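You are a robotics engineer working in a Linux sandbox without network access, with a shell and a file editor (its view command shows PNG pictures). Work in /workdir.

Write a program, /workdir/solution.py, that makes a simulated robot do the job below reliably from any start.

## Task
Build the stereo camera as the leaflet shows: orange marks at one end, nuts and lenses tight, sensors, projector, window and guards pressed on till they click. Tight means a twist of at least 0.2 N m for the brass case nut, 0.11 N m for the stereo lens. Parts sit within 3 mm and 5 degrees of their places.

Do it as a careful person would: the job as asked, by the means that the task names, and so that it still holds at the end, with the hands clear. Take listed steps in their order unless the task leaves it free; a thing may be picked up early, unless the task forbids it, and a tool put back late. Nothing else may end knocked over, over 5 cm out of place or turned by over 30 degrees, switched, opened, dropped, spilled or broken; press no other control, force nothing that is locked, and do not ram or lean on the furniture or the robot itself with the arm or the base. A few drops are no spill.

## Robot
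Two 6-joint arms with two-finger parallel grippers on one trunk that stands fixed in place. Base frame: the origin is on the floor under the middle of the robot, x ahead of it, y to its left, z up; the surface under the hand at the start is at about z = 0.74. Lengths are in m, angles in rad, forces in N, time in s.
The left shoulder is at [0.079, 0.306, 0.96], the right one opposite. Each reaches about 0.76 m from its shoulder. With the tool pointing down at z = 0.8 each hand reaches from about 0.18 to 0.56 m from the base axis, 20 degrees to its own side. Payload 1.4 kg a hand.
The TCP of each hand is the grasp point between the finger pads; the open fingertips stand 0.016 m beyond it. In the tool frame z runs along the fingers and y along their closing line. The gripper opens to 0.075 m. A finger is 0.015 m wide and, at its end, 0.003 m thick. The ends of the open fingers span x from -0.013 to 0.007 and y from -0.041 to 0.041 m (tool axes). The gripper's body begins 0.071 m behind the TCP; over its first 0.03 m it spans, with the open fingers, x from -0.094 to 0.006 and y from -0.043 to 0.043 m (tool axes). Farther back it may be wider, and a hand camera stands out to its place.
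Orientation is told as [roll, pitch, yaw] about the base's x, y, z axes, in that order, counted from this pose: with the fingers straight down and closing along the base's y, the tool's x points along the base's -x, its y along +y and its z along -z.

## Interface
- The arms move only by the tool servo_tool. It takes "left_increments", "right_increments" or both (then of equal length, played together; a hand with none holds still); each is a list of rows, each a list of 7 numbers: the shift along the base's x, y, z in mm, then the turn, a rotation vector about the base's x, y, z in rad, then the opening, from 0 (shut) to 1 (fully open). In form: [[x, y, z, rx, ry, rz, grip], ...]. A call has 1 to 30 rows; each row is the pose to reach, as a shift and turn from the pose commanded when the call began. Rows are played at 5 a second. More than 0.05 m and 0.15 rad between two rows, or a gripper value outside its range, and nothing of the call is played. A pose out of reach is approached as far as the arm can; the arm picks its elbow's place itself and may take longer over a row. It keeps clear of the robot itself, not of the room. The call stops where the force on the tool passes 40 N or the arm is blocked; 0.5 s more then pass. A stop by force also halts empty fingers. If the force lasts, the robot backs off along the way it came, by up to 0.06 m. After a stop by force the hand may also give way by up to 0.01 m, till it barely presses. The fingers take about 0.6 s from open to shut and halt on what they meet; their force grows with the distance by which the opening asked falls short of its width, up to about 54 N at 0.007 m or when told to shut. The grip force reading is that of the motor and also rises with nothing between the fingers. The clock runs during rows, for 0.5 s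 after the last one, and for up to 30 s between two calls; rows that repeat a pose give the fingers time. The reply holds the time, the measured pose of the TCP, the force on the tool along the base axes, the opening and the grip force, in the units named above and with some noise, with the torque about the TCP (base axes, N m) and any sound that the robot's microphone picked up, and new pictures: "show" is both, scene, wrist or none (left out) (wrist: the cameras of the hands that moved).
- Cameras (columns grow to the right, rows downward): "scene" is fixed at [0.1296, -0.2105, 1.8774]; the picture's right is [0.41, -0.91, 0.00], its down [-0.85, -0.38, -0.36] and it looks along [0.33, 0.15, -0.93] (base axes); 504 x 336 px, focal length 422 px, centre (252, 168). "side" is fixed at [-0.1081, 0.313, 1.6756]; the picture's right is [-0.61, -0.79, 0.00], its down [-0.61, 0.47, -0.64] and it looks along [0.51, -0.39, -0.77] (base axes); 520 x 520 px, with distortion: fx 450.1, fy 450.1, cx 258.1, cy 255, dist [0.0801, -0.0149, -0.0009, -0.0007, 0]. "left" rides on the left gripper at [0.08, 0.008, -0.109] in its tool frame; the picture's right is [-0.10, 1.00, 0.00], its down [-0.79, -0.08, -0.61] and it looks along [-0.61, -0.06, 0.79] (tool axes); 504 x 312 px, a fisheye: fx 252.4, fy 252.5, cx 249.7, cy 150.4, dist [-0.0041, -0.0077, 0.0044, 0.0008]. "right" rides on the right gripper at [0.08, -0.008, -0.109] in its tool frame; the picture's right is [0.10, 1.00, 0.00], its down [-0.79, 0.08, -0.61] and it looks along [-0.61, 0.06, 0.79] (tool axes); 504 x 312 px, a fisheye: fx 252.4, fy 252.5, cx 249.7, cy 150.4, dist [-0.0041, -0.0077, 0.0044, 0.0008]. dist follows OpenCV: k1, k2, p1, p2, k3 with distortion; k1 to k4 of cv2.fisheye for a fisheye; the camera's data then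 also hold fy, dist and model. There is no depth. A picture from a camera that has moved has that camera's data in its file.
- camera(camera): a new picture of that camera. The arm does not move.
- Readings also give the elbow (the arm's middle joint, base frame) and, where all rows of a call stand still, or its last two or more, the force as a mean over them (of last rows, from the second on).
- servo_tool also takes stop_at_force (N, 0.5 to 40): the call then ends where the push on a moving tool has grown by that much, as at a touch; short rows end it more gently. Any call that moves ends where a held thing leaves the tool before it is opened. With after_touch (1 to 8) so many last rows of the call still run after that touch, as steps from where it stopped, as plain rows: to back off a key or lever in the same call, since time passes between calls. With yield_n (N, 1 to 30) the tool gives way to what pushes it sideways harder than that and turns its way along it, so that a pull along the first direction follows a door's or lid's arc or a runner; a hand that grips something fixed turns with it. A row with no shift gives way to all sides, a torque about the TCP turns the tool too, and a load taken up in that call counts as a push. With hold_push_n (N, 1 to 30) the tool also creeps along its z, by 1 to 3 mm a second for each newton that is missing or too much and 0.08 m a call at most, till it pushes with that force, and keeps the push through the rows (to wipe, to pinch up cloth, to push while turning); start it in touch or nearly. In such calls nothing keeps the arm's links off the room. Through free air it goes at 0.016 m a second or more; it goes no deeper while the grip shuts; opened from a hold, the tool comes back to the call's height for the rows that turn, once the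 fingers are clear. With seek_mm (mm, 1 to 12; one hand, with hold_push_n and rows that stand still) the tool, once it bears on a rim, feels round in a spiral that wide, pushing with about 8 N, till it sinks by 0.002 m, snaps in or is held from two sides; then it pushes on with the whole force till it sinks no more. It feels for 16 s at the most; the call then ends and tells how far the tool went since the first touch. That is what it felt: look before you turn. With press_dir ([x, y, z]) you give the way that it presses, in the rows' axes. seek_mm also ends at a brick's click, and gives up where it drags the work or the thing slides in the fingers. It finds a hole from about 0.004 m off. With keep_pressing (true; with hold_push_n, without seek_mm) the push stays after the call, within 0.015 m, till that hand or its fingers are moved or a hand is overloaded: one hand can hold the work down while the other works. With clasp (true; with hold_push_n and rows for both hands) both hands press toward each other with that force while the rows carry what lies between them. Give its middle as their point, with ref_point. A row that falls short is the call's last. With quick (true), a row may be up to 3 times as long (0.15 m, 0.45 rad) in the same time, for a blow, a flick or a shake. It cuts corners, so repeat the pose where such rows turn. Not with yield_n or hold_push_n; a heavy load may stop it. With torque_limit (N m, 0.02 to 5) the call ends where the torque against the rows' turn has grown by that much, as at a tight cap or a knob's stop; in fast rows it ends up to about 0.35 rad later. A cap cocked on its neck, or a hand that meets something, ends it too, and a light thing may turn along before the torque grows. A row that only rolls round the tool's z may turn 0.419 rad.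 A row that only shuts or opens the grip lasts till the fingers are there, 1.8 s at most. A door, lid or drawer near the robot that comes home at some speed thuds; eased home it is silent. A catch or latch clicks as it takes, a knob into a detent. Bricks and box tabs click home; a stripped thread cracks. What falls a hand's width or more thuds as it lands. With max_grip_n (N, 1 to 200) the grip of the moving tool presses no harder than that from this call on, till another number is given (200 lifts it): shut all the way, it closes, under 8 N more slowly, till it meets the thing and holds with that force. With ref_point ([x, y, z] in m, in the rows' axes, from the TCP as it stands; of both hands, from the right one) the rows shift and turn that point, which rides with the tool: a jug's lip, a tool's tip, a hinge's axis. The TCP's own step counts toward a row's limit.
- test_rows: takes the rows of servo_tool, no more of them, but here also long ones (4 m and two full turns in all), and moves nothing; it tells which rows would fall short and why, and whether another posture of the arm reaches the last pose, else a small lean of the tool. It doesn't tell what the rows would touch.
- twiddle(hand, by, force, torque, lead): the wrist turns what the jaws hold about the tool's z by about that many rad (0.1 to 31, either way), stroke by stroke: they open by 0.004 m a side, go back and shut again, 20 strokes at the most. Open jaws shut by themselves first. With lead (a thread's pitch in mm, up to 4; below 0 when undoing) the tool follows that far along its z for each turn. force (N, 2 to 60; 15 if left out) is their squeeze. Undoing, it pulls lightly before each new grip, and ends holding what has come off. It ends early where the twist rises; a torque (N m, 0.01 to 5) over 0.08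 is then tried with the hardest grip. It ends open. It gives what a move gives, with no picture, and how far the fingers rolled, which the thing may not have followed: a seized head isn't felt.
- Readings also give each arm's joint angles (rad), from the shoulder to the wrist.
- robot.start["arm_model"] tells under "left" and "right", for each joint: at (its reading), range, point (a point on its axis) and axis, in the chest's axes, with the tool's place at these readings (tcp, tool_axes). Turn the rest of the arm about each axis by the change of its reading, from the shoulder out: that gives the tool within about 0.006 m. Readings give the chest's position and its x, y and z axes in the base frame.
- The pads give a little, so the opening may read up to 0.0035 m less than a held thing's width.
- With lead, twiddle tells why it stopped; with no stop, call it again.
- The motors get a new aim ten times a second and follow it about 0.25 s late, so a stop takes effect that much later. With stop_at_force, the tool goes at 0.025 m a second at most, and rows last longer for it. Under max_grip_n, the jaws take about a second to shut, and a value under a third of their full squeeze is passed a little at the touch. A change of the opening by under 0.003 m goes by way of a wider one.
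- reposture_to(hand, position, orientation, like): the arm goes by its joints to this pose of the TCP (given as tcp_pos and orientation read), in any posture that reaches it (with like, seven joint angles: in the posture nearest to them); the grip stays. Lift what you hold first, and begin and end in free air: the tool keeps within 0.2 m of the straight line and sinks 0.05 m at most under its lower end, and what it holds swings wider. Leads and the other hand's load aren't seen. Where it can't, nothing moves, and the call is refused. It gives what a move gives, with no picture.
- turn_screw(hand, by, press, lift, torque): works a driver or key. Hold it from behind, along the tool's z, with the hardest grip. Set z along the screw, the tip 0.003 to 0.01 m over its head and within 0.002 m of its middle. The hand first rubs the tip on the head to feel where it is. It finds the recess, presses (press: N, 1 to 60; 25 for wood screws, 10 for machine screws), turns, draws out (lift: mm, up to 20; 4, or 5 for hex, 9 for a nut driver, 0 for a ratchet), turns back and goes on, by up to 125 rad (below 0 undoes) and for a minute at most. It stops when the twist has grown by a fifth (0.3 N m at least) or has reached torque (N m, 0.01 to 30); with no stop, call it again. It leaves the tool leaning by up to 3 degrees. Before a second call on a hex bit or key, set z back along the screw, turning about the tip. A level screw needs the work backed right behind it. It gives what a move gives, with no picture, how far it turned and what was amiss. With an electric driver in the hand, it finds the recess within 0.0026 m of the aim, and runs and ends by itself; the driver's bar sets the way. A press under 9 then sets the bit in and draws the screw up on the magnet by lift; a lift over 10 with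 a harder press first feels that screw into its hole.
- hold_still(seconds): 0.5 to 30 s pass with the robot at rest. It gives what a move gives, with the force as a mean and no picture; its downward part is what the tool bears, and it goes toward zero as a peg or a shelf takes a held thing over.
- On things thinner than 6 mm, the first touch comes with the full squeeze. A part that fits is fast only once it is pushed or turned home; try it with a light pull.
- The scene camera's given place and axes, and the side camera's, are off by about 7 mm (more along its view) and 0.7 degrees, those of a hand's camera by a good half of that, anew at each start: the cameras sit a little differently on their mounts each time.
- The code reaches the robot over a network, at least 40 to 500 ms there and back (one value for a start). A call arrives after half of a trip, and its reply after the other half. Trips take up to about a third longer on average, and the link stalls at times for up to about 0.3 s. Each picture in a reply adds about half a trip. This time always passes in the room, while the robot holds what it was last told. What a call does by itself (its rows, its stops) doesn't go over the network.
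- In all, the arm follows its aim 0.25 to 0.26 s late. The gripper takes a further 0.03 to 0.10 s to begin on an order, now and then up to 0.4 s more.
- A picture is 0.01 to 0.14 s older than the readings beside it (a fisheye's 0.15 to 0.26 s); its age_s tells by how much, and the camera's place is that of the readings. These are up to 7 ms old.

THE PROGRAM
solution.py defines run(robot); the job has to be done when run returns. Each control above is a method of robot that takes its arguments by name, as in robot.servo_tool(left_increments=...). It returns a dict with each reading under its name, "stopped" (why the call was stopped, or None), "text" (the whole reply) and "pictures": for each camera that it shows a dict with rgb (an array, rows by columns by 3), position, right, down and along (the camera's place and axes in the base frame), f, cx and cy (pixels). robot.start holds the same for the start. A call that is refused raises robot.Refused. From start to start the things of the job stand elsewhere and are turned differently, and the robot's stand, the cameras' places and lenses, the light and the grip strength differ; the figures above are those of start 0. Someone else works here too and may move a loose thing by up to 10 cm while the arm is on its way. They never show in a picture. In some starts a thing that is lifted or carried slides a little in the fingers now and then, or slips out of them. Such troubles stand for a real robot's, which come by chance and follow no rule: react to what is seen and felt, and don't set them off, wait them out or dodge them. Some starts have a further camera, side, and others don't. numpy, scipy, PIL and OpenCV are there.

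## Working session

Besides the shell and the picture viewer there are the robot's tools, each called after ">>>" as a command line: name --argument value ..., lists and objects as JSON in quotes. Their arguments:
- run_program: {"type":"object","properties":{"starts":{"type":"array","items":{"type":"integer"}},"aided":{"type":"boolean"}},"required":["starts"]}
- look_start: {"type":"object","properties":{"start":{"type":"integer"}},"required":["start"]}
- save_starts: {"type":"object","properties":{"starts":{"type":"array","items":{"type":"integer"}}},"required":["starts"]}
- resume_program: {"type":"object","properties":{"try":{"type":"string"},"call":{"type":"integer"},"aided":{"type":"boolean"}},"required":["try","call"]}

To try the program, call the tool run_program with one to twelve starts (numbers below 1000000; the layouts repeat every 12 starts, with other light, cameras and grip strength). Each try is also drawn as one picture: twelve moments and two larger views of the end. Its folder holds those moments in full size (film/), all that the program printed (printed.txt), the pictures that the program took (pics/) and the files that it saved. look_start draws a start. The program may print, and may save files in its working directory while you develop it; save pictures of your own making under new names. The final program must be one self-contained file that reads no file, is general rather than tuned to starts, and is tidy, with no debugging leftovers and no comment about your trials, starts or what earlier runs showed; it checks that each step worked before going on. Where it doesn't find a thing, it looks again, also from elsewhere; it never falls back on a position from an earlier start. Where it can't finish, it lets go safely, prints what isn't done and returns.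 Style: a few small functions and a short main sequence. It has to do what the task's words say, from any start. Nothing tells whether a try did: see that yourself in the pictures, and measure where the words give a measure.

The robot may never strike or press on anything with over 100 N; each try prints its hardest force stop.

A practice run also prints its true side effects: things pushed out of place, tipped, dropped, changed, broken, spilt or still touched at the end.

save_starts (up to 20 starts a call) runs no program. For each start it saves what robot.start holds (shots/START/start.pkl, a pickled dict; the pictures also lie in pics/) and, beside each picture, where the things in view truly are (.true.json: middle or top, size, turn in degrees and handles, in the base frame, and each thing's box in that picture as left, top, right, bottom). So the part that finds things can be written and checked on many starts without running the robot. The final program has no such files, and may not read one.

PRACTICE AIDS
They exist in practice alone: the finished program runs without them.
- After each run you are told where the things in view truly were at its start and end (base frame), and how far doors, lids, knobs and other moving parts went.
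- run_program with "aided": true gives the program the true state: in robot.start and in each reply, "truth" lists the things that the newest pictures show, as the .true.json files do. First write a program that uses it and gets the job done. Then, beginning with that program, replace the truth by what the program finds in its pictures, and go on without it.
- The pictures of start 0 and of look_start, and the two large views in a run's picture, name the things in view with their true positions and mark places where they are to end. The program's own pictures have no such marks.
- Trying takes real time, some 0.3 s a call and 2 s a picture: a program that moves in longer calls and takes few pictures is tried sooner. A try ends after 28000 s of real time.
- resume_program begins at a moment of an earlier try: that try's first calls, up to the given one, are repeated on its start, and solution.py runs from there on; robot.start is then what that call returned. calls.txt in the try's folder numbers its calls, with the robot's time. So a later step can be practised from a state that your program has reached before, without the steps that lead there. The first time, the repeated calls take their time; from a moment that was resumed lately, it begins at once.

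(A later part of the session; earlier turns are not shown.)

```bash
cd /workdir; cat runs/017_start50/log.txt | cut -c1-260; cat runs/017_start48/log.txt | cut -c1-260
```

```text
#0 0s calibrate right True 0.9
#1 2s calibrate left True 0.91
#3 10s   look scan_long l(0.451 0.062 0.940 y-17 t6) lag[ 0.1 -2.8  0.1] F[10.6 -6.1  3.2] Mz0.02 w75.1  
#3 10s admit plate B[0.0 0.0 0.0 y0.0 t0.0]T[0 0 6 y0 t0] [0.439, -0.11]
#3 10s admit board B[-130.1 105.9 0.0 y2.2 t0.0]T[-134 105 0 y2 t0] [0.541, 0.023]
#4 16s   look scan_long l(0.378 -0.057 0.923 y-14 t10) lag[-1.8 -1.4 -2.3] F[ 1.6 -0.9  1. ] Mz-0.06 w75.1  pla77/473 boa79/302
#5 19s   look scan_long l(0.296 -0.020 0.887 y-35 t17) lag[ 1.2 -2.8  4.1] F[ 0.4 -0.2 -1.3] Mz0.04 w75.1  pla96/474 boa86/283
#6 22s   look scan_long l(0.379 -0.097 0.861 y-12 t23) lag[ 0.2  1.7 -1.9] F[-1.9  3.6 -0.4] Mz0.00 w75.1  pla95/690 boa84/318
#8 30s   look scan_long r(0.347 -0.190 0.927 y13 t9) lag[-0.6  1.2  1.3] F[-1.  -1.2 -0.5] Mz-0.01 w75.2  pla83/515 boa88/160
#8 30s admit shell B[287.0 91.0 -0.0 y152.8 t0.0]T[288 91 0 y153 t0] [0.516, -0.411]
#9 34s   look scan_long r(0.299 -0.226 0.894 y34 t17) lag[0.9 0.7 0. ] F[0.8 1.3 0.7] Mz-0.04 w75.2  pla95/420 she94/444 boa75/231
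#10 37s   look scan_long r(0.387 -0.161 0.861 y11 t23) lag[ 1.7  1.8 -0.3] F[-1.6 -1.1  0. ] Mz0.02 w75.2  pla97/669 she94/322 boa79/250
#18 57s <#18 the left arm doesn't get where it should>
#0 0s calibrate left True 0.99
#1 2s calibrate right True 0.92
#3 9s   look scan_long l(0.461 0.054 0.938 y-17 t9) lag[-9.5  4.9  1.8] F[-8.8  5.5 -5.1] Mz0.02 w74.8  
#3 9s admit plate B[0.0 0.0 0.0 y-0.0 t0.0]T[0 0 6 y0 t0] [0.48, -0.138]
#4 14s   look scan_long l(0.418 -0.071 0.939 y-16 t22) lag[-0.3 -0.7 -0.9] F[ 1.5 -1.   0.7] Mz-0.06 w74.8  pla67/387
#5 18s   look scan_long l(0.342 -0.031 0.888 y-35 t17) lag[-0.3 -0.1  2.5] F[ 2.  -1.6 -0.7] Mz-0.01 w74.8  pla89/410
#6 22s   look scan_long l(0.412 -0.105 0.855 y-13 t23) lag[1.9 0.5 5. ] F[ 3.5 -4.1 -0.3] Mz-0.07 w74.8  pla66/503
#8 31s   look scan_long r(0.378 -0.184 0.920 y11 t8) lag[0.6 0.7 0.1] F[-1.3 -1.7 -0.5] Mz-0.01 w74.9  pla71/419
#9 35s   look scan_long r(0.343 -0.222 0.896 y32 t15) lag[ 0.5 -0.3  0.4] F[1.5 0.9 1. ] Mz-0.03 w74.9  pla96/411
#10 39s   look scan_long r(0.427 -0.176 0.867 y10 t21) lag[ 1.1  0.7 -1.2] F[-2.  -0.2 -0.5] Mz0.03 w74.9  pla98/658
#12 47s   look scan_long l(0.452 0.073 0.934 y-14 t8) lag[-10.6   6.6   1.8] F[-8.6  5.1 -6.1] Mz0.01 w74.8  pla81/480
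#12 47s admit board B[-360.6 160.7 -0.1 y88.7 t0.0]T[-362 159 0 y89 t0] [0.607, 0.245]
#12 47s admit sensor B[-204.5 81.6 -0.0 y141.3 t0.0]T[-203 79 0 y52 t0] [0.527, 0.089]
#12 47s admit spacer B[37.4 -138.4 0.0 y90.2 t0.0]T[34 -135 0 y-136 t0] [0.306, -0.152]
#13 52s   look scan_long l(0.350 0.138 0.932 y-17 t-8) lag[1.  0.3 1.6] F[ 2.9 -1.7  0.6] Mz0.04 w74.8  pla72/257 boa93/89 sen100/76 spa86/37
#13 52s admit projector B[-319.2 -132.0 -0.0 y89.6 t0.0]T[-315 -134 0 y-165 t0] [0.31, 0.206]
#13 52s admit window B[10.9 -73.6 -0.0 y89.6 t0.0]T[8 -73 0 y115 t0] [0.37, -0.124]
#13 52s admit sensor B[-158.8 -62.9 -0.0 y131.0 t0.0]T[-157 -64 0 y131 t0] [0.38, 0.046]
#13 52s admit nut B[-156.7 -133.2 -0.0 y89.6 t0.0]T[-153 -134 0 y159 t0] [0.31, 0.043]
#13 52s admit nut B[-430.4 -10.8 -0.1 y76.5 t0.0]T[-431 -12 0 y45 t0] [0.431, 0.318]
#14 56s   look scan_long l(0.309 0.345 0.950 y1 t-11) lag[-1.   1.7  0.7] F[ 2.2 -1.2 -0.5] Mz0.05 w74.8  pla90/515 boa82/134 pro100/117 sen95/58 nut99/91 nut100/86
#14 56s admit spacer B[-275.2 -57.4 -0.0 y89.1 t0.0]T[-273 -58 0 y-23 t0] [0.378, 0.165]
#15 61s   look scan_long l(0.470 0.304 0.947 y1 t5) lag[-6.6 -0.9  0.4] F[-7.4  0.6 -4. ] Mz-0.01 w74.8  pla95/322 boa88/335 sen99/75 sen85/47 nut100/20
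#17 69s   look scan_long r(0.472 -0.058 0.922 y18 t10) lag[-1.   0.2 -1.8] F[-2.7 -0.4 -0.3] Mz0.01 w74.9  pla99/351 boa87/244 pro99/108 sen100/104 sen100/83 nut100/95 spa100/61
#18 73s   look scan_long r(0.350 -0.140 0.929 y17 t-9) lag[-0.8 -0.9  2. ] F[3.  1.2 0.1] Mz-0.01 w74.9  pla99/375 boa100/26 pro88/85 win98/43 sen100/78 nut100/89 spa100/38 spa97/36
#18 73s admit shell B[318.7 142.8 0.0 y164.8 t0.0]T[317 143 0 y165 t0] [0.599, -0.426]
#18 73s admit lens B[196.5 -109.2 0.0 y88.7 t0.0]T[196 -108 0 y-22 t0] [0.344, -0.309]
#18 73s admit guard B[325.9 -15.7 0.0 y88.5 t0.0]T[325 -14 0 y-178 t0] [0.441, -0.437]
#18 73s admit guard B[184.0 -0.9 0.0 y88.6 t0.0]T[183 0 0 y-142 t0] [0.452, -0.294]
#19 78s   look scan_long r(0.317 -0.351 0.947 y-0 t-12) lag[ 0.3 -0.8  1.7] F[-0.5  0.  -1.1] Mz-0.04 w74.9  pla95/365 gua71/20 gua75/153 len100/47 win97/57 sen100/53 nut100/95 spa100/60
#20 82s   look scan_long r(0.452 -0.302 0.949 y0 t-0) lag[-0.4  1.4 -0.9] F[-3.9 -0.4 -1.2] Mz0.06 w74.9  pla98/533 she99/578 boa68/174 gua86/174 gua63/121 win98/47 sen100/64 sen100/64 nut91/85
#22 90s   look scan_long l(0.495 0.168 0.921 y-23 t9) lag[-17.4   5.5  -4.6] F[-11.4   4.5  -3.7] Mz0.03 w74.8  pla!25/168 boa!36/85 gua!40/52 win!24/17 sen!17/18 pla!53/351 boa!35/84 gua!47/60 win72/51 sen99/112 sen86/74 spa!75/15
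#22 90s admit spacer B[29.8 -141.1 0.0 y88.6 t0.0]T[34 -135 0 y-136 t0] [0.307, -0.144]
#22 90s forget spacer B[33.9 -136.1 0.0 y87.6 t0.0]T[34 -135 0 y-136 t0] scan
#23 95s   look scan_long l(0.546 0.293 0.930 y-0 t17) lag[ 0.2  2.4 -0.2] F[-7.9 -0.2 -2.1] Mz-0.06 w74.8  pla89/107 boa83/219 sen93/89
#30 113s    !! None left hand out of reach, approached as far as the arm can: row 2 (row 2: joint 4 at its end (1 is at the shoulder); short by 0.006 m and 0.052 rad)
#30 113s <#30 the left arm doesn't get where it should>
```

```bash
cd /workdir; awk '{n=substr($1,2)+0} n<135' runs/017_start49/log.txt | cut -c1-250
```

```text
#0 0s calibrate left True 1.0
#1 2s calibrate right True 0.99
#3 9s   look scan_long l(0.462 0.054 0.938 y-17 t9) lag[-10.3   4.6   1.4] F[-9.5  6.6 -5.5] Mz0.05 w75.2  
#3 9s admit plate B[0.0 0.0 0.0 y0.0 t0.0]T[0 0 6 y0 t0] [0.516, 0.082]
#3 9s admit board B[-256.3 114.7 0.0 y0.3 t0.0]T[-256 114 0 y0 t0] [0.618, 0.342]
#4 14s   look scan_long l(0.456 0.145 0.927 y-13 t5) lag[ 0.5 -0.1  4.2] F[ 3.7 -1.9  1.6] Mz0.03 w75.2  pla97/595 boa80/288
#5 17s   look scan_long l(0.394 0.185 0.887 y-35 t17) lag[1.1 0.1 1.7] F[ 2.7 -0.9  0.8] Mz0.01 w75.2  pla96/450 boa87/332
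#6 21s   look scan_long l(0.485 0.121 0.863 y-11 t23) lag[-0.3 -0.  -2.2] F[-2.2  1.5 -1.5] Mz-0.03 w75.2  pla95/686 boa75/300
#8 29s   look scan_long r(0.450 0.027 0.928 y8 t17) lag[ 0.1  0.3 -0.7] F[-2.5 -1.6 -0.5] Mz-0.02 w75.0  pla98/619 boa81/297
#9 33s   look scan_long r(0.397 -0.012 0.887 y34 t16) lag[ 1.2 -0.5  3.7] F[1.7 2.9 0.3] Mz-0.03 w75.0  pla97/407 boa81/94
#10 36s   look scan_long r(0.487 0.061 0.862 y11 t23) lag[-1.7 -0.6 -2.7] F[-3.3 -3.4 -1.3] Mz0.05 w75.0  pla97/695 boa77/251
#12 45s   look scan_long l(0.462 0.059 0.930 y-16 t7) lag[-12.3   5.5   4.7] F[-9.7  6.5 -6.1] Mz0.02 w75.2  pla98/665 boa80/314
#12 45s admit lens B[289.2 -136.1 0.0 y88.6 t0.0]T[284 -136 0 y-150 t0] [0.389, -0.206]
#12 45s admit spacer B[-295.2 41.5 0.0 y88.5 t0.0]T[-294 41 0 y125 t0] [0.551, 0.383]
#13 49s   look scan_long l(0.356 0.133 0.932 y-18 t-8) lag[ 0.1  1.6 -0.5] F[ 5.1 -3.2  2.7] Mz0.01 w75.2  pla!24/68 boa85/239 len89/39 spa100/39
#13 49s admit window B[208.3 -149.2 0.0 y88.8 t0.0]T[208 -148 0 y74 t0] [0.375, -0.127]
#13 49s admit projector B[-387.0 -10.7 0.0 y89.0 t0.0]T[-387 -10 0 y23 t0] [0.501, 0.471]
#13 49s admit sensor B[-339.4 -116.2 0.0 y148.1 t0.0]T[-340 -116 0 y-32 t0] [0.397, 0.421]
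#13 49s admit sensor B[-149.0 -122.5 0.0 y127.2 t0.0]T[-149 -122 0 y-53 t0] [0.394, 0.231]
#13 49s admit nut B[-257.2 -67.6 0.0 y88.8 t0.0]T[-257 -67 0 y7 t0] [0.447, 0.34]
#13 49s admit spacer B[-279.0 -113.9 0.0 y88.8 t0.0]T[-279 -113 0 y57 t0] [0.4, 0.361]
#14 55s   look scan_long l(0.319 0.346 0.948 y0 t-12) lag[1.  2.1 2. ] F[ 0.8 -0.7 -1.9] Mz0.02 w75.2  pla93/252 sen100/29 nut100/88 spa100/44 spa100/58
#14 55s admit nut B[-379.0 -183.3 0.0 y88.9 t0.0]T[-379 -183 0 y-6 t0] [0.33, 0.459]
#15 59s   look scan_long l(0.452 0.307 0.950 y0 t0) lag[-0.4 -3.4  0.9] F[-0.6  0.5 -0.1] Mz-0.04 w75.2  pla95/573 boa93/241 pro100/109 win61/30 sen100/58 sen99/84 nut100/63 spa100/38 spa100/51
#17 67s   look scan_long r(0.452 -0.060 0.943 y17 t6) lag[-2.1  0.5 -3. ] F[-4.1 -2.4 -3. ] Mz-0.01 w75.0  pla98/594 boa82/206 sen100/65 nut100/95 spa100/31
#17 67s admit shell B[347.4 139.9 0.0 y-96.0 t0.0]T[346 140 0 y-96 t0] [0.666, -0.261]
#17 67s admit guard B[260.4 -11.8 0.0 y89.0 t0.0]T[260 -12 0 y171 t0] [0.513, -0.177]
#18 71s   look scan_long r(0.351 -0.138 0.928 y17 t-8) lag[ 0.6 -0.6  1.7] F[1.7 1.  0.1] Mz-0.03 w75.0  pla97/233 she100/47 gua76/51 len96/47 win100/44 sen100/53
#18 71s admit lens B[460.4 -174.1 0.0 y89.2 t0.0]T[458 -173 0 y-156 t0] [0.352, -0.379]
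#18 71s admit guard B[432.1 -60.6 0.0 y89.2 t0.0]T[430 -60 0 y3 t0] [0.465, -0.349]
#18 71s found@71s all
#18 71s PICK board B[-256.0 114.5 0.0 y0.3 t0.0]T[-256 114 0 y0 t0] left merit 0.85 grip x-30
#20 79s   look scan_long l(0.625 0.376 0.824 y2 t29) lag[-3.  -1.5 -2.6] F[0.7 0.5 1. ] Mz0.03 w32.1 board B[-256.0 114.5 0.0 y0.3 t0.0]T[-256 114 0 y0 t0] pla92/33 boa75/341
#21 81s   look pick_up l(0.625 0.371 0.792 y1 t29) lag[-2.5 -1.3 -4.5] F[ 0.8 -0.3  2.1] Mz0.01 w32.1 board B[-256.0 114.7 0.0 y0.3 t0.0]T[-256 114 0 y0 t0] boa80/381 spa89/25
#25 86s   look pick_up l(0.622 0.368 0.760 y0 t29) lag[-0.9 -0.6 -3.5] F[-4.1 -1.1  0.5] Mz-0.02 w32.1 board B[-256.0 114.7 0.0 y0.3 t0.0]T[-256 114 0 y0 t0] boa79/349 spa76/65
#27 90s   look pick_up l(0.621 0.369 0.795 y1 t28) lag[ 3.3 -0.4  8.5] F[ 1.  -0.3 -0.9] Mz0.05 w15.1 board B[-254.8 112.6 34.9 y0.3 t1.2]T[-255 113 33 y0 t1] pla92/36 boa*72/327 spa94/32
#27 90s picked l(0.621 0.369 0.795 y1 t28) lag[ 3.3 -0.4  8.5] F[ 1.  -0.3 -0.9] Mz0.05 w15.1 board B[-254.8 112.6 34.9 y0.3 t1.2]T[-255 113 33 y0 t1]
#28 96s   look insert l(0.509 0.115 0.836 y0 t29) lag[ 3.1 -2.1  2. ] F[-2.7  1.9 -1.5] Mz-0.02 w15.1 board B[-2.2 -1.4 75.8 y-0.1 t0.2]T[-2 -2 76 y0 t0] pla95/675 boa*73/333
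#30 98s   look try_entry l(0.511 0.113 0.826 y0 t29) lag[ 1.6 -1.5 -0. ] F[-0.5  1.  -0.5] Mz-0.05 w15.1 board B[-0.5 0.1 65.8 y-0.2 t0.4]T[-1 0 65 y0 t0] pla93/646 boa*73/334
#31 101s   look try_entry l(0.510 0.113 0.819 y0 t29) lag[ -8.    2.4 -11.2] F[-1.8  0.5  0.8] Mz-0.05 w15.1 board B[-0.2 -1.4 59.4 y-0.2 t0.3]T[0 -2 59 y0 t1] pla93/623 boa*73/332
#31 101s entry False [0. 0.]
#33 103s   look try_entry l(0.511 0.113 0.823 y0 t29) lag[ 2.  -1.3  1.7] F[ 0.5 -0.5 -1.1] Mz-0.01 w15.1 board B[-0.4 -0.2 63.4 y0.0 t0.4]T[0 -1 63 y0 t0] pla94/653 boa*73/334
#34 106s   look try_entry l(0.511 0.113 0.819 y0 t29) lag[ -8.5   2.8 -11. ] F[1.2 0.1 1. ] Mz0.01 w15.1 board B[-0.4 -0.7 58.9 y0.1 t0.2]T[0 -1 58 y0 t1] pla93/630 boa*72/329
#34 106s entry False [0. 0.]
#36 109s   look try_entry l(0.510 0.113 0.820 y0 t29) lag[ 2.8 -1.7  5. ] F[-0.4 -1.  -0.3] Mz-0.01 w15.1 board B[-0.6 -0.9 60.3 y0.1 t0.3]T[-1 -1 60 y0 t1] pla94/641 boa*73/333
#39 113s   look try_entry l(0.511 0.113 0.815 y0 t29) lag[-6.8  2.1 -7.6] F[ 1.6 -0.3  0.9] Mz0.02 w15.1 board B[-0.2 -0.6 55.6 y0.2 t0.2]T[0 -1 55 y0 t1] pla94/628 boa*77/326
#39 113s entry True [0. 0.]
#41 117s   look push_home l(0.511 0.112 0.777 y0 t29) lag[-7.9  2.8 -8.8] F[ 1.1 -0.9  1.7] Mz0.05 w15.1 board B[-0.1 -0.8 17.3 y0.2 t0.7]T[0 0 17 y0 t1] pla83/306 boa*59/246
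#42 118s home True 
#45 122s   look is_seated l(0.510 0.113 0.822 y0 t29) lag[ 1.  -0.1  5.2] F[ 0.7  0.2 -0.8] Mz-0.03 w20.3 board B[-0.3 -1.1 17.4 y-0.2 t0.8]T[0 0 17 y0 t0] pla85/400 boa62/218
#45 122s SEATED True board B[-0.3 -1.1 17.4 y-0.2 t0.8]T[0 0 17 y0 t0]
#45 122s PICK sensor B[-339.7 -116.1 0.1 y148.3 t0.0]T[-340 -115 0 y-32 t0] left merit 0.84 grip x0
#46 127s   look scan_long l(0.391 0.414 0.815 y59 t21) lag[ 1.2 -0.1  2.9] F[ 0.8 -0.6 -1.4] Mz0.02 w44.2 sensor B[-339.8 -116.1 0.1 y148.0 t0.0]T[-340 -115 0 y-32 t0] sen100/121 nut94/89 nut87/82 spa98/80 spa90/57
#47 129s   look pick_up l(0.395 0.416 0.788 y59 t22) lag[-1.   0.3 -1.9] F[-0.7 -0.4  0.8] Mz0.02 w44.2 sensor B[-339.8 -116.1 0.1 y147.8 t0.0]T[-340 -115 0 y-32 t0] sen100/128 nut97/93 nut100/98 spa96/82
#51 134s   look pick_up l(0.393 0.415 0.761 y58 t22) lag[ 0.5  0.4 -1.2] F[0.2 0.3 0.4] Mz0.02 w44.2 sensor B[-339.9 -116.1 0.1 y147.8 t0.0]T[-340 -115 0 y-32 t0] sen98/127 nut98/105 nut98/106 spa100/71 spa87/76
#53 137s   look pick_up l(0.392 0.414 0.797 y58 t21) lag[1.7 1.2 3.5] F[ 0.2 -0.5 -1.5] Mz0.03 w26.9 sensor B[-339.9 -118.2 37.2 y57.7 t0.8]T[-340 -117 36 y-32 t1] sen*99/89 nut99/95 nut100/96 spa98/83
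#53 137s picked l(0.392 0.414 0.797 y58 t21) lag[1.7 1.2 3.5] F[ 0.2 -0.5 -1.5] Mz0.03 w26.9 sensor B[-339.9 -118.2 37.2 y57.7 t0.8]T[-340 -117 36 y-32 t1]
#54 143s   look insert l(0.512 0.145 0.826 y1 t23) lag[-2.3 -0.3 -4.9] F[0.4 0.5 0.5] Mz0.01 w26.9 sensor B[-62.8 3.5 65.9 y0.5 t1.6]T[-63 4 65 y-89 t1] pla87/420 boa70/233 sen*100/90 nut86/56
#56 146s   look try_entry l(0.510 0.145 0.792 y1 t22) lag[-1.8 -0.5 -3.7] F[0.4 0.  0.6] Mz0.04 w26.9 sensor B[-62.8 1.8 32.1 y0.4 t1.2]T[-63 2 32 y-90 t1] pla84/351 boa62/261 sen*94/85 nut66/21
#59 150s   look try_entry l(0.505 0.145 0.785 y1 t21) lag[ -9.    2.3 -11.6] F[-0.6  0.4  2.6] Mz0.02 w26.9 sensor B[-62.9 -3.8 24.8 y-0.0 t0.3]T[-63 -3 24 y-90 t0] pla83/344 boa65/258 sen*87/78 nut!47/15
#60 152s   look try_entry l(0.505 0.144 0.785 y3 t21) lag[-5.7  1.3 -9.5] F[-2.6  1.5  2. ] Mz-0.03 w26.9 sensor B[-62.3 -4.2 24.7 y2.5 t0.3]T[-62 -4 24 y-88 t1] pla82/342 boa63/254 sen*87/78 nut74/28
#61 154s   look try_entry l(0.505 0.145 0.785 y-2 t21) lag[-4.7  0.9 -9.6] F[-0.5  0.5  3.3] Mz0.02 w26.9 sensor B[-62.8 -3.6 24.8 y-2.6 t0.8]T[-63 -3 24 y-93 t1] pla82/363 boa64/240 sen*87/78 nut!54/14
#62 155s   look try_entry l(0.506 0.143 0.785 y3 t21) lag[-3.9  2.1 -9.4] F[-3.   0.6  2.9] Mz-0.04 w26.9 sensor B[-61.5 -2.5 24.8 y2.5 t0.5]T[-62 -2 24 y-88 t1] pla86/379 boa59/215 sen*87/78 nut76/26
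#63 157s   look try_entry l(0.508 0.144 0.783 y1 t21) lag[-5.2  1.3 -7.8] F[0.3 0.3 1.3] Mz0.05 w26.9 sensor B[-62.1 -1.0 22.7 y0.2 t0.7]T[-62 0 22 y-90 t1] pla83/364 boa62/235 sen*89/80 nut!71/15
#63 157s entry False [0. 0.]
#65 159s   look try_entry l(0.507 0.143 0.788 y1 t21) lag[ 0.6 -0.3  0.8] F[-1.7 -0.1  0.4] Mz-0.01 w26.9 sensor B[-61.5 -1.5 27.2 y0.1 t0.3]T[-61 -1 27 y-90 t1] pla83/367 boa62/229 sen*94/80 nut!44/12
#66 162s   look try_entry l(0.507 0.143 0.784 y1 t21) lag[-8.8  3.  -9.7] F[-1.6  1.1  3. ] Mz-0.03 w26.9 sensor B[-61.5 -1.4 23.4 y0.2 t0.3]T[-61 -1 23 y-90 t1] pla83/345 boa65/259 sen*87/77 nut!55/11
#67 163s   look try_entry l(0.508 0.144 0.783 y3 t21) lag[-8.1  1.4 -7.1] F[-7.2  1.8  1.1] Mz0.02 w26.9 sensor B[-62.3 -0.5 22.7 y2.9 t0.2]T[-62 0 22 y-87 t1] pla82/361 boa63/255 sen*91/81 nut!45/13
#68 165s   look try_entry l(0.508 0.144 0.781 y-2 t21) lag[-9.   2.  -6.1] F[ 3.2 -0.8  1. ] Mz0.03 w26.9 sensor B[-62.4 -0.8 20.4 y-2.2 t0.7]T[-62 0 20 y-92 t1] pla82/322 boa67/266 sen*96/85
#68 165s entry True [0. 0.]
#69 167s    !! None heard: snap
#69 167s   look push_home l(0.508 0.144 0.780 y-1 t21) lag[-16.4   5.3 -17.6] F[0.2 1.1 4.6] Mz-0.22 w26.9 sensor B[-62.2 -0.6 19.3 y-1.1 t0.6]T[-62 0 19 y-91 t0] pla82/325 boa63/250 sen*97/86
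#70 168s home True click
#73 172s   look is_seated l(0.505 0.145 0.825 y-1 t21) lag[ 2.2 -0.8  4.5] F[-0.1 -0.9 -0.9] Mz-0.02 w32.2 sensor B[-62.1 -1.0 19.1 y-1.5 t0.5]T[-62 0 19 y-91 t0] pla87/418 boa66/207 sen89/94 nut98/64
#73 172s SEATED True sensor B[-62.1 -1.0 19.1 y-1.5 t0.5]T[-62 0 19 y-91 t0]
#73 172s PICK sensor B[-149.2 -122.3 0.1 y127.1 t0.0]T[-149 -121 0 y-53 t0] left merit 0.83 grip x0
#74 176s   look scan_long l(0.388 0.236 0.817 y-52 t21) lag[-1.2 -0.4  0.7] F[ 2.7 -1.4 -0.8] Mz0.05 w43.7 sensor B[-149.0 -122.1 0.2 y127.1 t0.0]T[-149 -121 0 y-53 t0] pla90/249 boa66/90 win91/48 sen100/121 nut56/44 spa92/81
#75 178s   look pick_up l(0.391 0.235 0.788 y-52 t22) lag[-1.1  0.1 -2.1] F[-0.4  0.5  0.6] Mz0.01 w43.7 sensor B[-148.9 -122.1 0.2 y127.2 t0.0]T[-149 -121 0 y-53 t0] pla95/180 boa68/80 sen100/128 nut84/80
#79 183s   look pick_up l(0.389 0.235 0.761 y-52 t22) lag[-2.6 -0.1 -1.8] F[-0.4 -0.1  1.7] Mz0.02 w43.7 sensor B[-148.9 -122.2 0.2 y127.2 t0.0]T[-149 -121 0 y-53 t0] pla86/117 boa69/61 sen98/126 nut94/100
#81 187s   look pick_up l(0.387 0.235 0.799 y-52 t22) lag[ 2.5 -0.4  2.9] F[ 0.1 -0.6 -1.5] Mz-0.02 w27.1 sensor B[-149.3 -125.0 37.4 y-52.7 t0.7]T[-149 -123 37 y-53 t1] pla91/184 boa74/104 sen*93/87 nut74/71
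#81 187s picked l(0.387 0.235 0.799 y-52 t22) lag[ 2.5 -0.4  2.9] F[ 0.1 -0.6 -1.5] Mz-0.02 w27.1 sensor B[-149.3 -125.0 37.4 y-52.7 t0.7]T[-149 -123 37 y-53 t1]
#82 192s   look insert l(0.513 0.021 0.825 y1 t23) lag[ 0.6 -1.4 -2. ] F[-2.2  3.1 -0.5] Mz-0.01 w27.1 sensor B[62.0 2.3 63.8 y0.2 t1.4]T[62 3 63 y1 t1] pla92/459 boa60/187 gua77/153 sen90/90 sen*100/94
#84 195s   look try_entry l(0.511 0.021 0.793 y1 t22) lag[-0.6 -0.6 -2.8] F[-0.4  0.6  0.4] Mz-0.02 w27.1 sensor B[61.8 0.7 31.2 y0.2 t0.3]T[61 1 31 y0 t0] pla92/399 boa!52/175 gua95/182 sen96/105 sen*93/83
#87 199s   look try_entry l(0.509 0.021 0.786 y1 t22) lag[ -8.4   3.  -12.9] F[-11.    6.7   2.9] Mz0.06 w27.1 sensor B[61.4 -2.2 24.4 y0.2 t0.3]T[61 -1 24 y0 t1] pla94/394 boa57/198 gua96/181 sen98/115 sen*90/85
#88 201s   look try_entry l(0.509 0.020 0.786 y3 t21) lag[ -5.3   3.8 -11.5] F[-4.5  1.6  2.8] Mz-0.06 w27.1 sensor B[61.9 -2.3 24.7 y2.5 t0.4]T[62 -1 24 y3 t1] pla94/410 boa58/194 gua98/157 sen97/112 sen*91/86
#89 202s   look try_entry l(0.510 0.021 0.785 y-2 t22) lag[ -6.1   2.6 -10.7] F[-1.3  0.9  1.4] Mz0.08 w27.1 sensor B[61.6 -1.0 23.9 y-2.1 t0.7]T[62 0 23 y-2 t1] pla96/409 boa58/191 gua92/185 sen98/114 sen*91/86
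#90 204s    !! None heard: snap
#90 204s   look try_entry l(0.511 0.020 0.781 y3 t21) lag[-5.4  3.6 -6.8] F[-3.7  2.6  0.2] Mz-0.19 w27.1 sensor B[62.2 -0.6 19.3 y2.4 t0.2]T[62 0 19 y3 t1] pla94/391 boa59/201 gua94/141 sen100/110 sen*100/94
#90 204s entry True [0. 0.]
#91 206s   look push_home l(0.512 0.020 0.781 y2 t21) lag[-15.3   8.5 -21.1] F[ 5.1 -4.6  4.6] Mz0.22 w27.1 sensor B[62.2 -0.1 18.9 y1.8 t0.3]T[62 0 19 y2 t1] pla96/394 boa!53/181 gua90/138 sen97/111 sen*100/94
#92 208s home True click
#95 212s   look is_seated l(0.510 0.021 0.825 y3 t21) lag[ 1.  -1.1  5.3] F[-1.4  0.  -1.2] Mz0.01 w32.0 sensor B[61.5 -0.3 19.2 y1.9 t0.0]T[61 0 19 y2 t0] pla92/447 boa!52/127 gua93/188 sen93/92 sen87/104
#95 212s SEATED True sensor B[61.5 -0.3 19.2 y1.9 t0.0]T[61 0 19 y2 t0]
#95 212s PICK projector B[-387.1 -10.6 0.3 y89.4 t0.0]T[-387 -10 0 y23 t0] left merit 0.74 grip x0
#96 217s   look scan_long l(0.498 0.469 0.824 y20 t15) lag[-0.5 -1.8 -2.9] F[ 0.6 -0.7  0.9] Mz0.00 w44.7 projector B[-387.3 -10.8 0.3 y91.0 t0.0]T[-387 -10 0 y23 t0] pla98/54 pro99/127 spa92/79
#97 219s   look pick_up l(0.498 0.468 0.792 y21 t15) lag[-0.8  0.1 -3.7] F[ 1.1 -0.7  0.9] Mz-0.02 w44.7 projector B[-387.4 -10.7 0.3 y93.1 t0.0]T[-387 -10 0 y23 t0] pro97/128 nut98/52 spa88/76
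#101 224s   look pick_up l(0.499 0.468 0.764 y24 t15) lag[-1.3  0.3 -2.7] F[ 0.2 -0.7  0.5] Mz-0.02 w44.7 projector B[-387.4 -10.7 0.3 y93.7 t0.0]T[-387 -10 0 y23 t0] pro84/112 nut93/66 spa96/85
#103 228s   look pick_up l(0.496 0.467 0.797 y24 t15) lag[2.1 1.4 6.5] F[-0.4 -0.9 -1.7] Mz-0.05 w27.6 projector B[-386.2 -12.8 34.2 y103.5 t0.5]T[-386 -12 34 y23 t1] pro*76/81 nut100/22 spa91/78
#103 228s picked l(0.496 0.467 0.797 y24 t15) lag[2.1 1.4 6.5] F[-0.4 -0.9 -1.7] Mz-0.05 w27.6 projector B[-386.2 -12.8 34.2 y103.5 t0.5]T[-386 -12 34 y23 t1]
#105 239s   look insert l(0.516 0.090 0.822 y-128 t15) lag[ 1.1 -1.5  2.4] F[0.8 0.  0.7] Mz0.02 w27.6 projector B[-3.5 -3.9 58.7 y-48.2 t1.4]T[-4 -4 58 y-129 t1] pla88/239 boa67/106 pro*72/76 sen73/71 sen94/62
#107 242s   look try_entry l(0.520 0.088 0.791 y-128 t15) lag[ 0.4 -1.9  1.2] F[ 0.2 -1.1 -1. ] Mz0.01 w27.6 projector B[-1.6 -0.4 27.4 y-48.5 t0.4]T[-2 0 27 y-129 t0] pla81/201 boa69/89 pro*70/71 sen81/96 sen81/22
#113 250s   look try_entry l(0.519 0.086 0.788 y-128 t15) lag[ -6.2   0.2 -11.2] F[11.4 -4.5  2.5] Mz-0.05 w27.6 projector B[0.8 -0.7 24.7 y-48.5 t0.3]T[0 -1 24 y-129 t0] pla75/181 boa73/95 pro*91/95 sen82/97 sen!63/17
#114 252s   look try_entry l(0.519 0.087 0.788 y-120 t15) lag[-3.6  1.2 -9.6] F[ 4.6 -1.9  3.7] Mz-0.04 w27.6 projector B[0.2 -0.8 24.5 y-40.7 t0.2]T[0 0 24 y-121 t1] pla76/142 boa69/59 pro*72/69 sen81/91
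#115 253s   look try_entry l(0.517 0.087 0.787 y-112 t15) lag[-3.7  0.5 -8.9] F[0.1 0.3 2.2] Mz-0.05 w27.6 projector B[0.2 -1.7 23.9 y-32.8 t0.2]T[-1 -1 24 y-114 t0] pla77/125 boa!52/34 pro*81/73 sen68/67
#116 255s   look try_entry l(0.517 0.086 0.787 y-104 t15) lag[-3.8  1.4 -9. ] F[ 4.4 -0.9  2.7] Mz-0.01 w27.6 projector B[1.2 -1.7 24.0 y-24.6 t0.3]T[0 -1 24 y-105 t0] pla82/117 boa63/42 pro*73/63 sen68/73 sen96/23
#117 257s   look try_entry l(0.516 0.086 0.788 y-96 t15) lag[-3.4  3.1 -9.5] F[-2.2  0.6  1.3] Mz-0.02 w27.6 projector B[1.8 -1.5 24.3 y-16.9 t0.4]T[1 -1 25 y-98 t0] pla93/144 boa88/98 pro*74/75 sen75/76 sen98/46
#118 259s   look try_entry l(0.516 0.088 0.785 y-88 t15) lag[-3.4  2.5 -6.8] F[ 0.7 -1.1  1.8] Mz-0.03 w27.6 projector B[-0.1 -0.8 21.4 y-8.9 t0.4]T[-1 -1 22 y-90 t0] pla85/128 boa95/96 pro*86/75 sen80/86 sen97/60
#118 259s entry True [0. 0.]
#119 261s    !! None heard: snap
#119 261s   look push_home l(0.516 0.088 0.782 y-88 t15) lag[-10.1   6.  -17.5] F[ 3.2 -1.4  5.7] Mz0.00 w27.6 projector B[0.2 -0.5 18.8 y-8.9 t0.4]T[-1 -1 19 y-90 t0] pla85/124 boa100/85 pro*82/68 sen79/86 sen96/64
#120 262s home True click
#123 266s   look is_seated l(0.513 0.090 0.825 y-88 t15) lag[ 1.6 -1.3  5.1] F[-0.2 -0.5 -1.4] Mz0.00 w44.6 projector B[-0.7 -0.5 19.2 y-9.0 t0.5]T[-1 -1 19 y-90 t0] pla85/194 boa93/162 pro94/108 sen80/63 sen95/82
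#123 266s SEATED True projector B[-0.7 -0.5 19.2 y-9.0 t0.5]T[-1 -1 19 y-90 t0]
#123 266s PICK spacer B[-294.3 40.7 0.2 y83.6 t0.0]T[-294 41 0 y125 t0] left merit 0.87 grip x0
#124 272s   look scan_long l(0.550 0.375 0.826 y4 t23) lag[-1.7  1.6 -4.4] F[ 0.4 -0.3  1.1] Mz-0.05 w30.6 spacer B[-294.2 40.7 0.2 y83.6 t0.0]T[-294 41 0 y125 t0] pla92/214 boa60/59 sen100/27 spa90/72
#125 275s   look pick_up l(0.550 0.375 0.794 y4 t22) lag[-2.2  1.7 -3.9] F[ 0.4 -0.5  1. ] Mz-0.06 w30.6 spacer B[-294.2 40.7 0.2 y83.7 t0.0]T[-294 41 0 y125 t0] pla88/170 boa60/49 spa87/75
#130 281s   look pick_up l(0.546 0.377 0.762 y4 t21) lag[ 0.4  0.5 -3.1] F[-2.7 -1.   0. ] Mz-0.01 w30.6 spacer B[-294.2 40.7 0.2 y83.9 t0.0]T[-294 41 0 y125 t0] pla85/93 boa63/22 spa81/71
#133 285s   look pick_up l(0.548 0.377 0.797 y5 t22) lag[1.9 0.8 5.7] F[-1.2  0.3 -1.4] Mz-0.02 w12.6 spacer B[-294.1 39.7 35.5 y13.8 t0.7]T[-294 40 35 y125 t0] pla92/185 boa58/48 spa*78/31
#133 285s picked l(0.548 0.377 0.797 y5 t22) lag[1.9 0.8 5.7] F[-1.2  0.3 -1.4] Mz-0.02 w12.6 spacer B[-294.1 39.7 35.5 y13.8 t0.7]T[-294 40 35 y125 t0]
#134 289s   look insert l(0.509 0.203 0.836 y-9 t22) lag[ 1.6 -1.6  3.8] F[-0.1 -0.2 -1.8] Mz0.00 w12.6 spacer B[-118.8 -1.1 74.3 y0.1 t0.3]T[-119 -2 74 y111 t0] pla89/402 boa70/96 pro94/108 sen96/100 spa*72/28
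```

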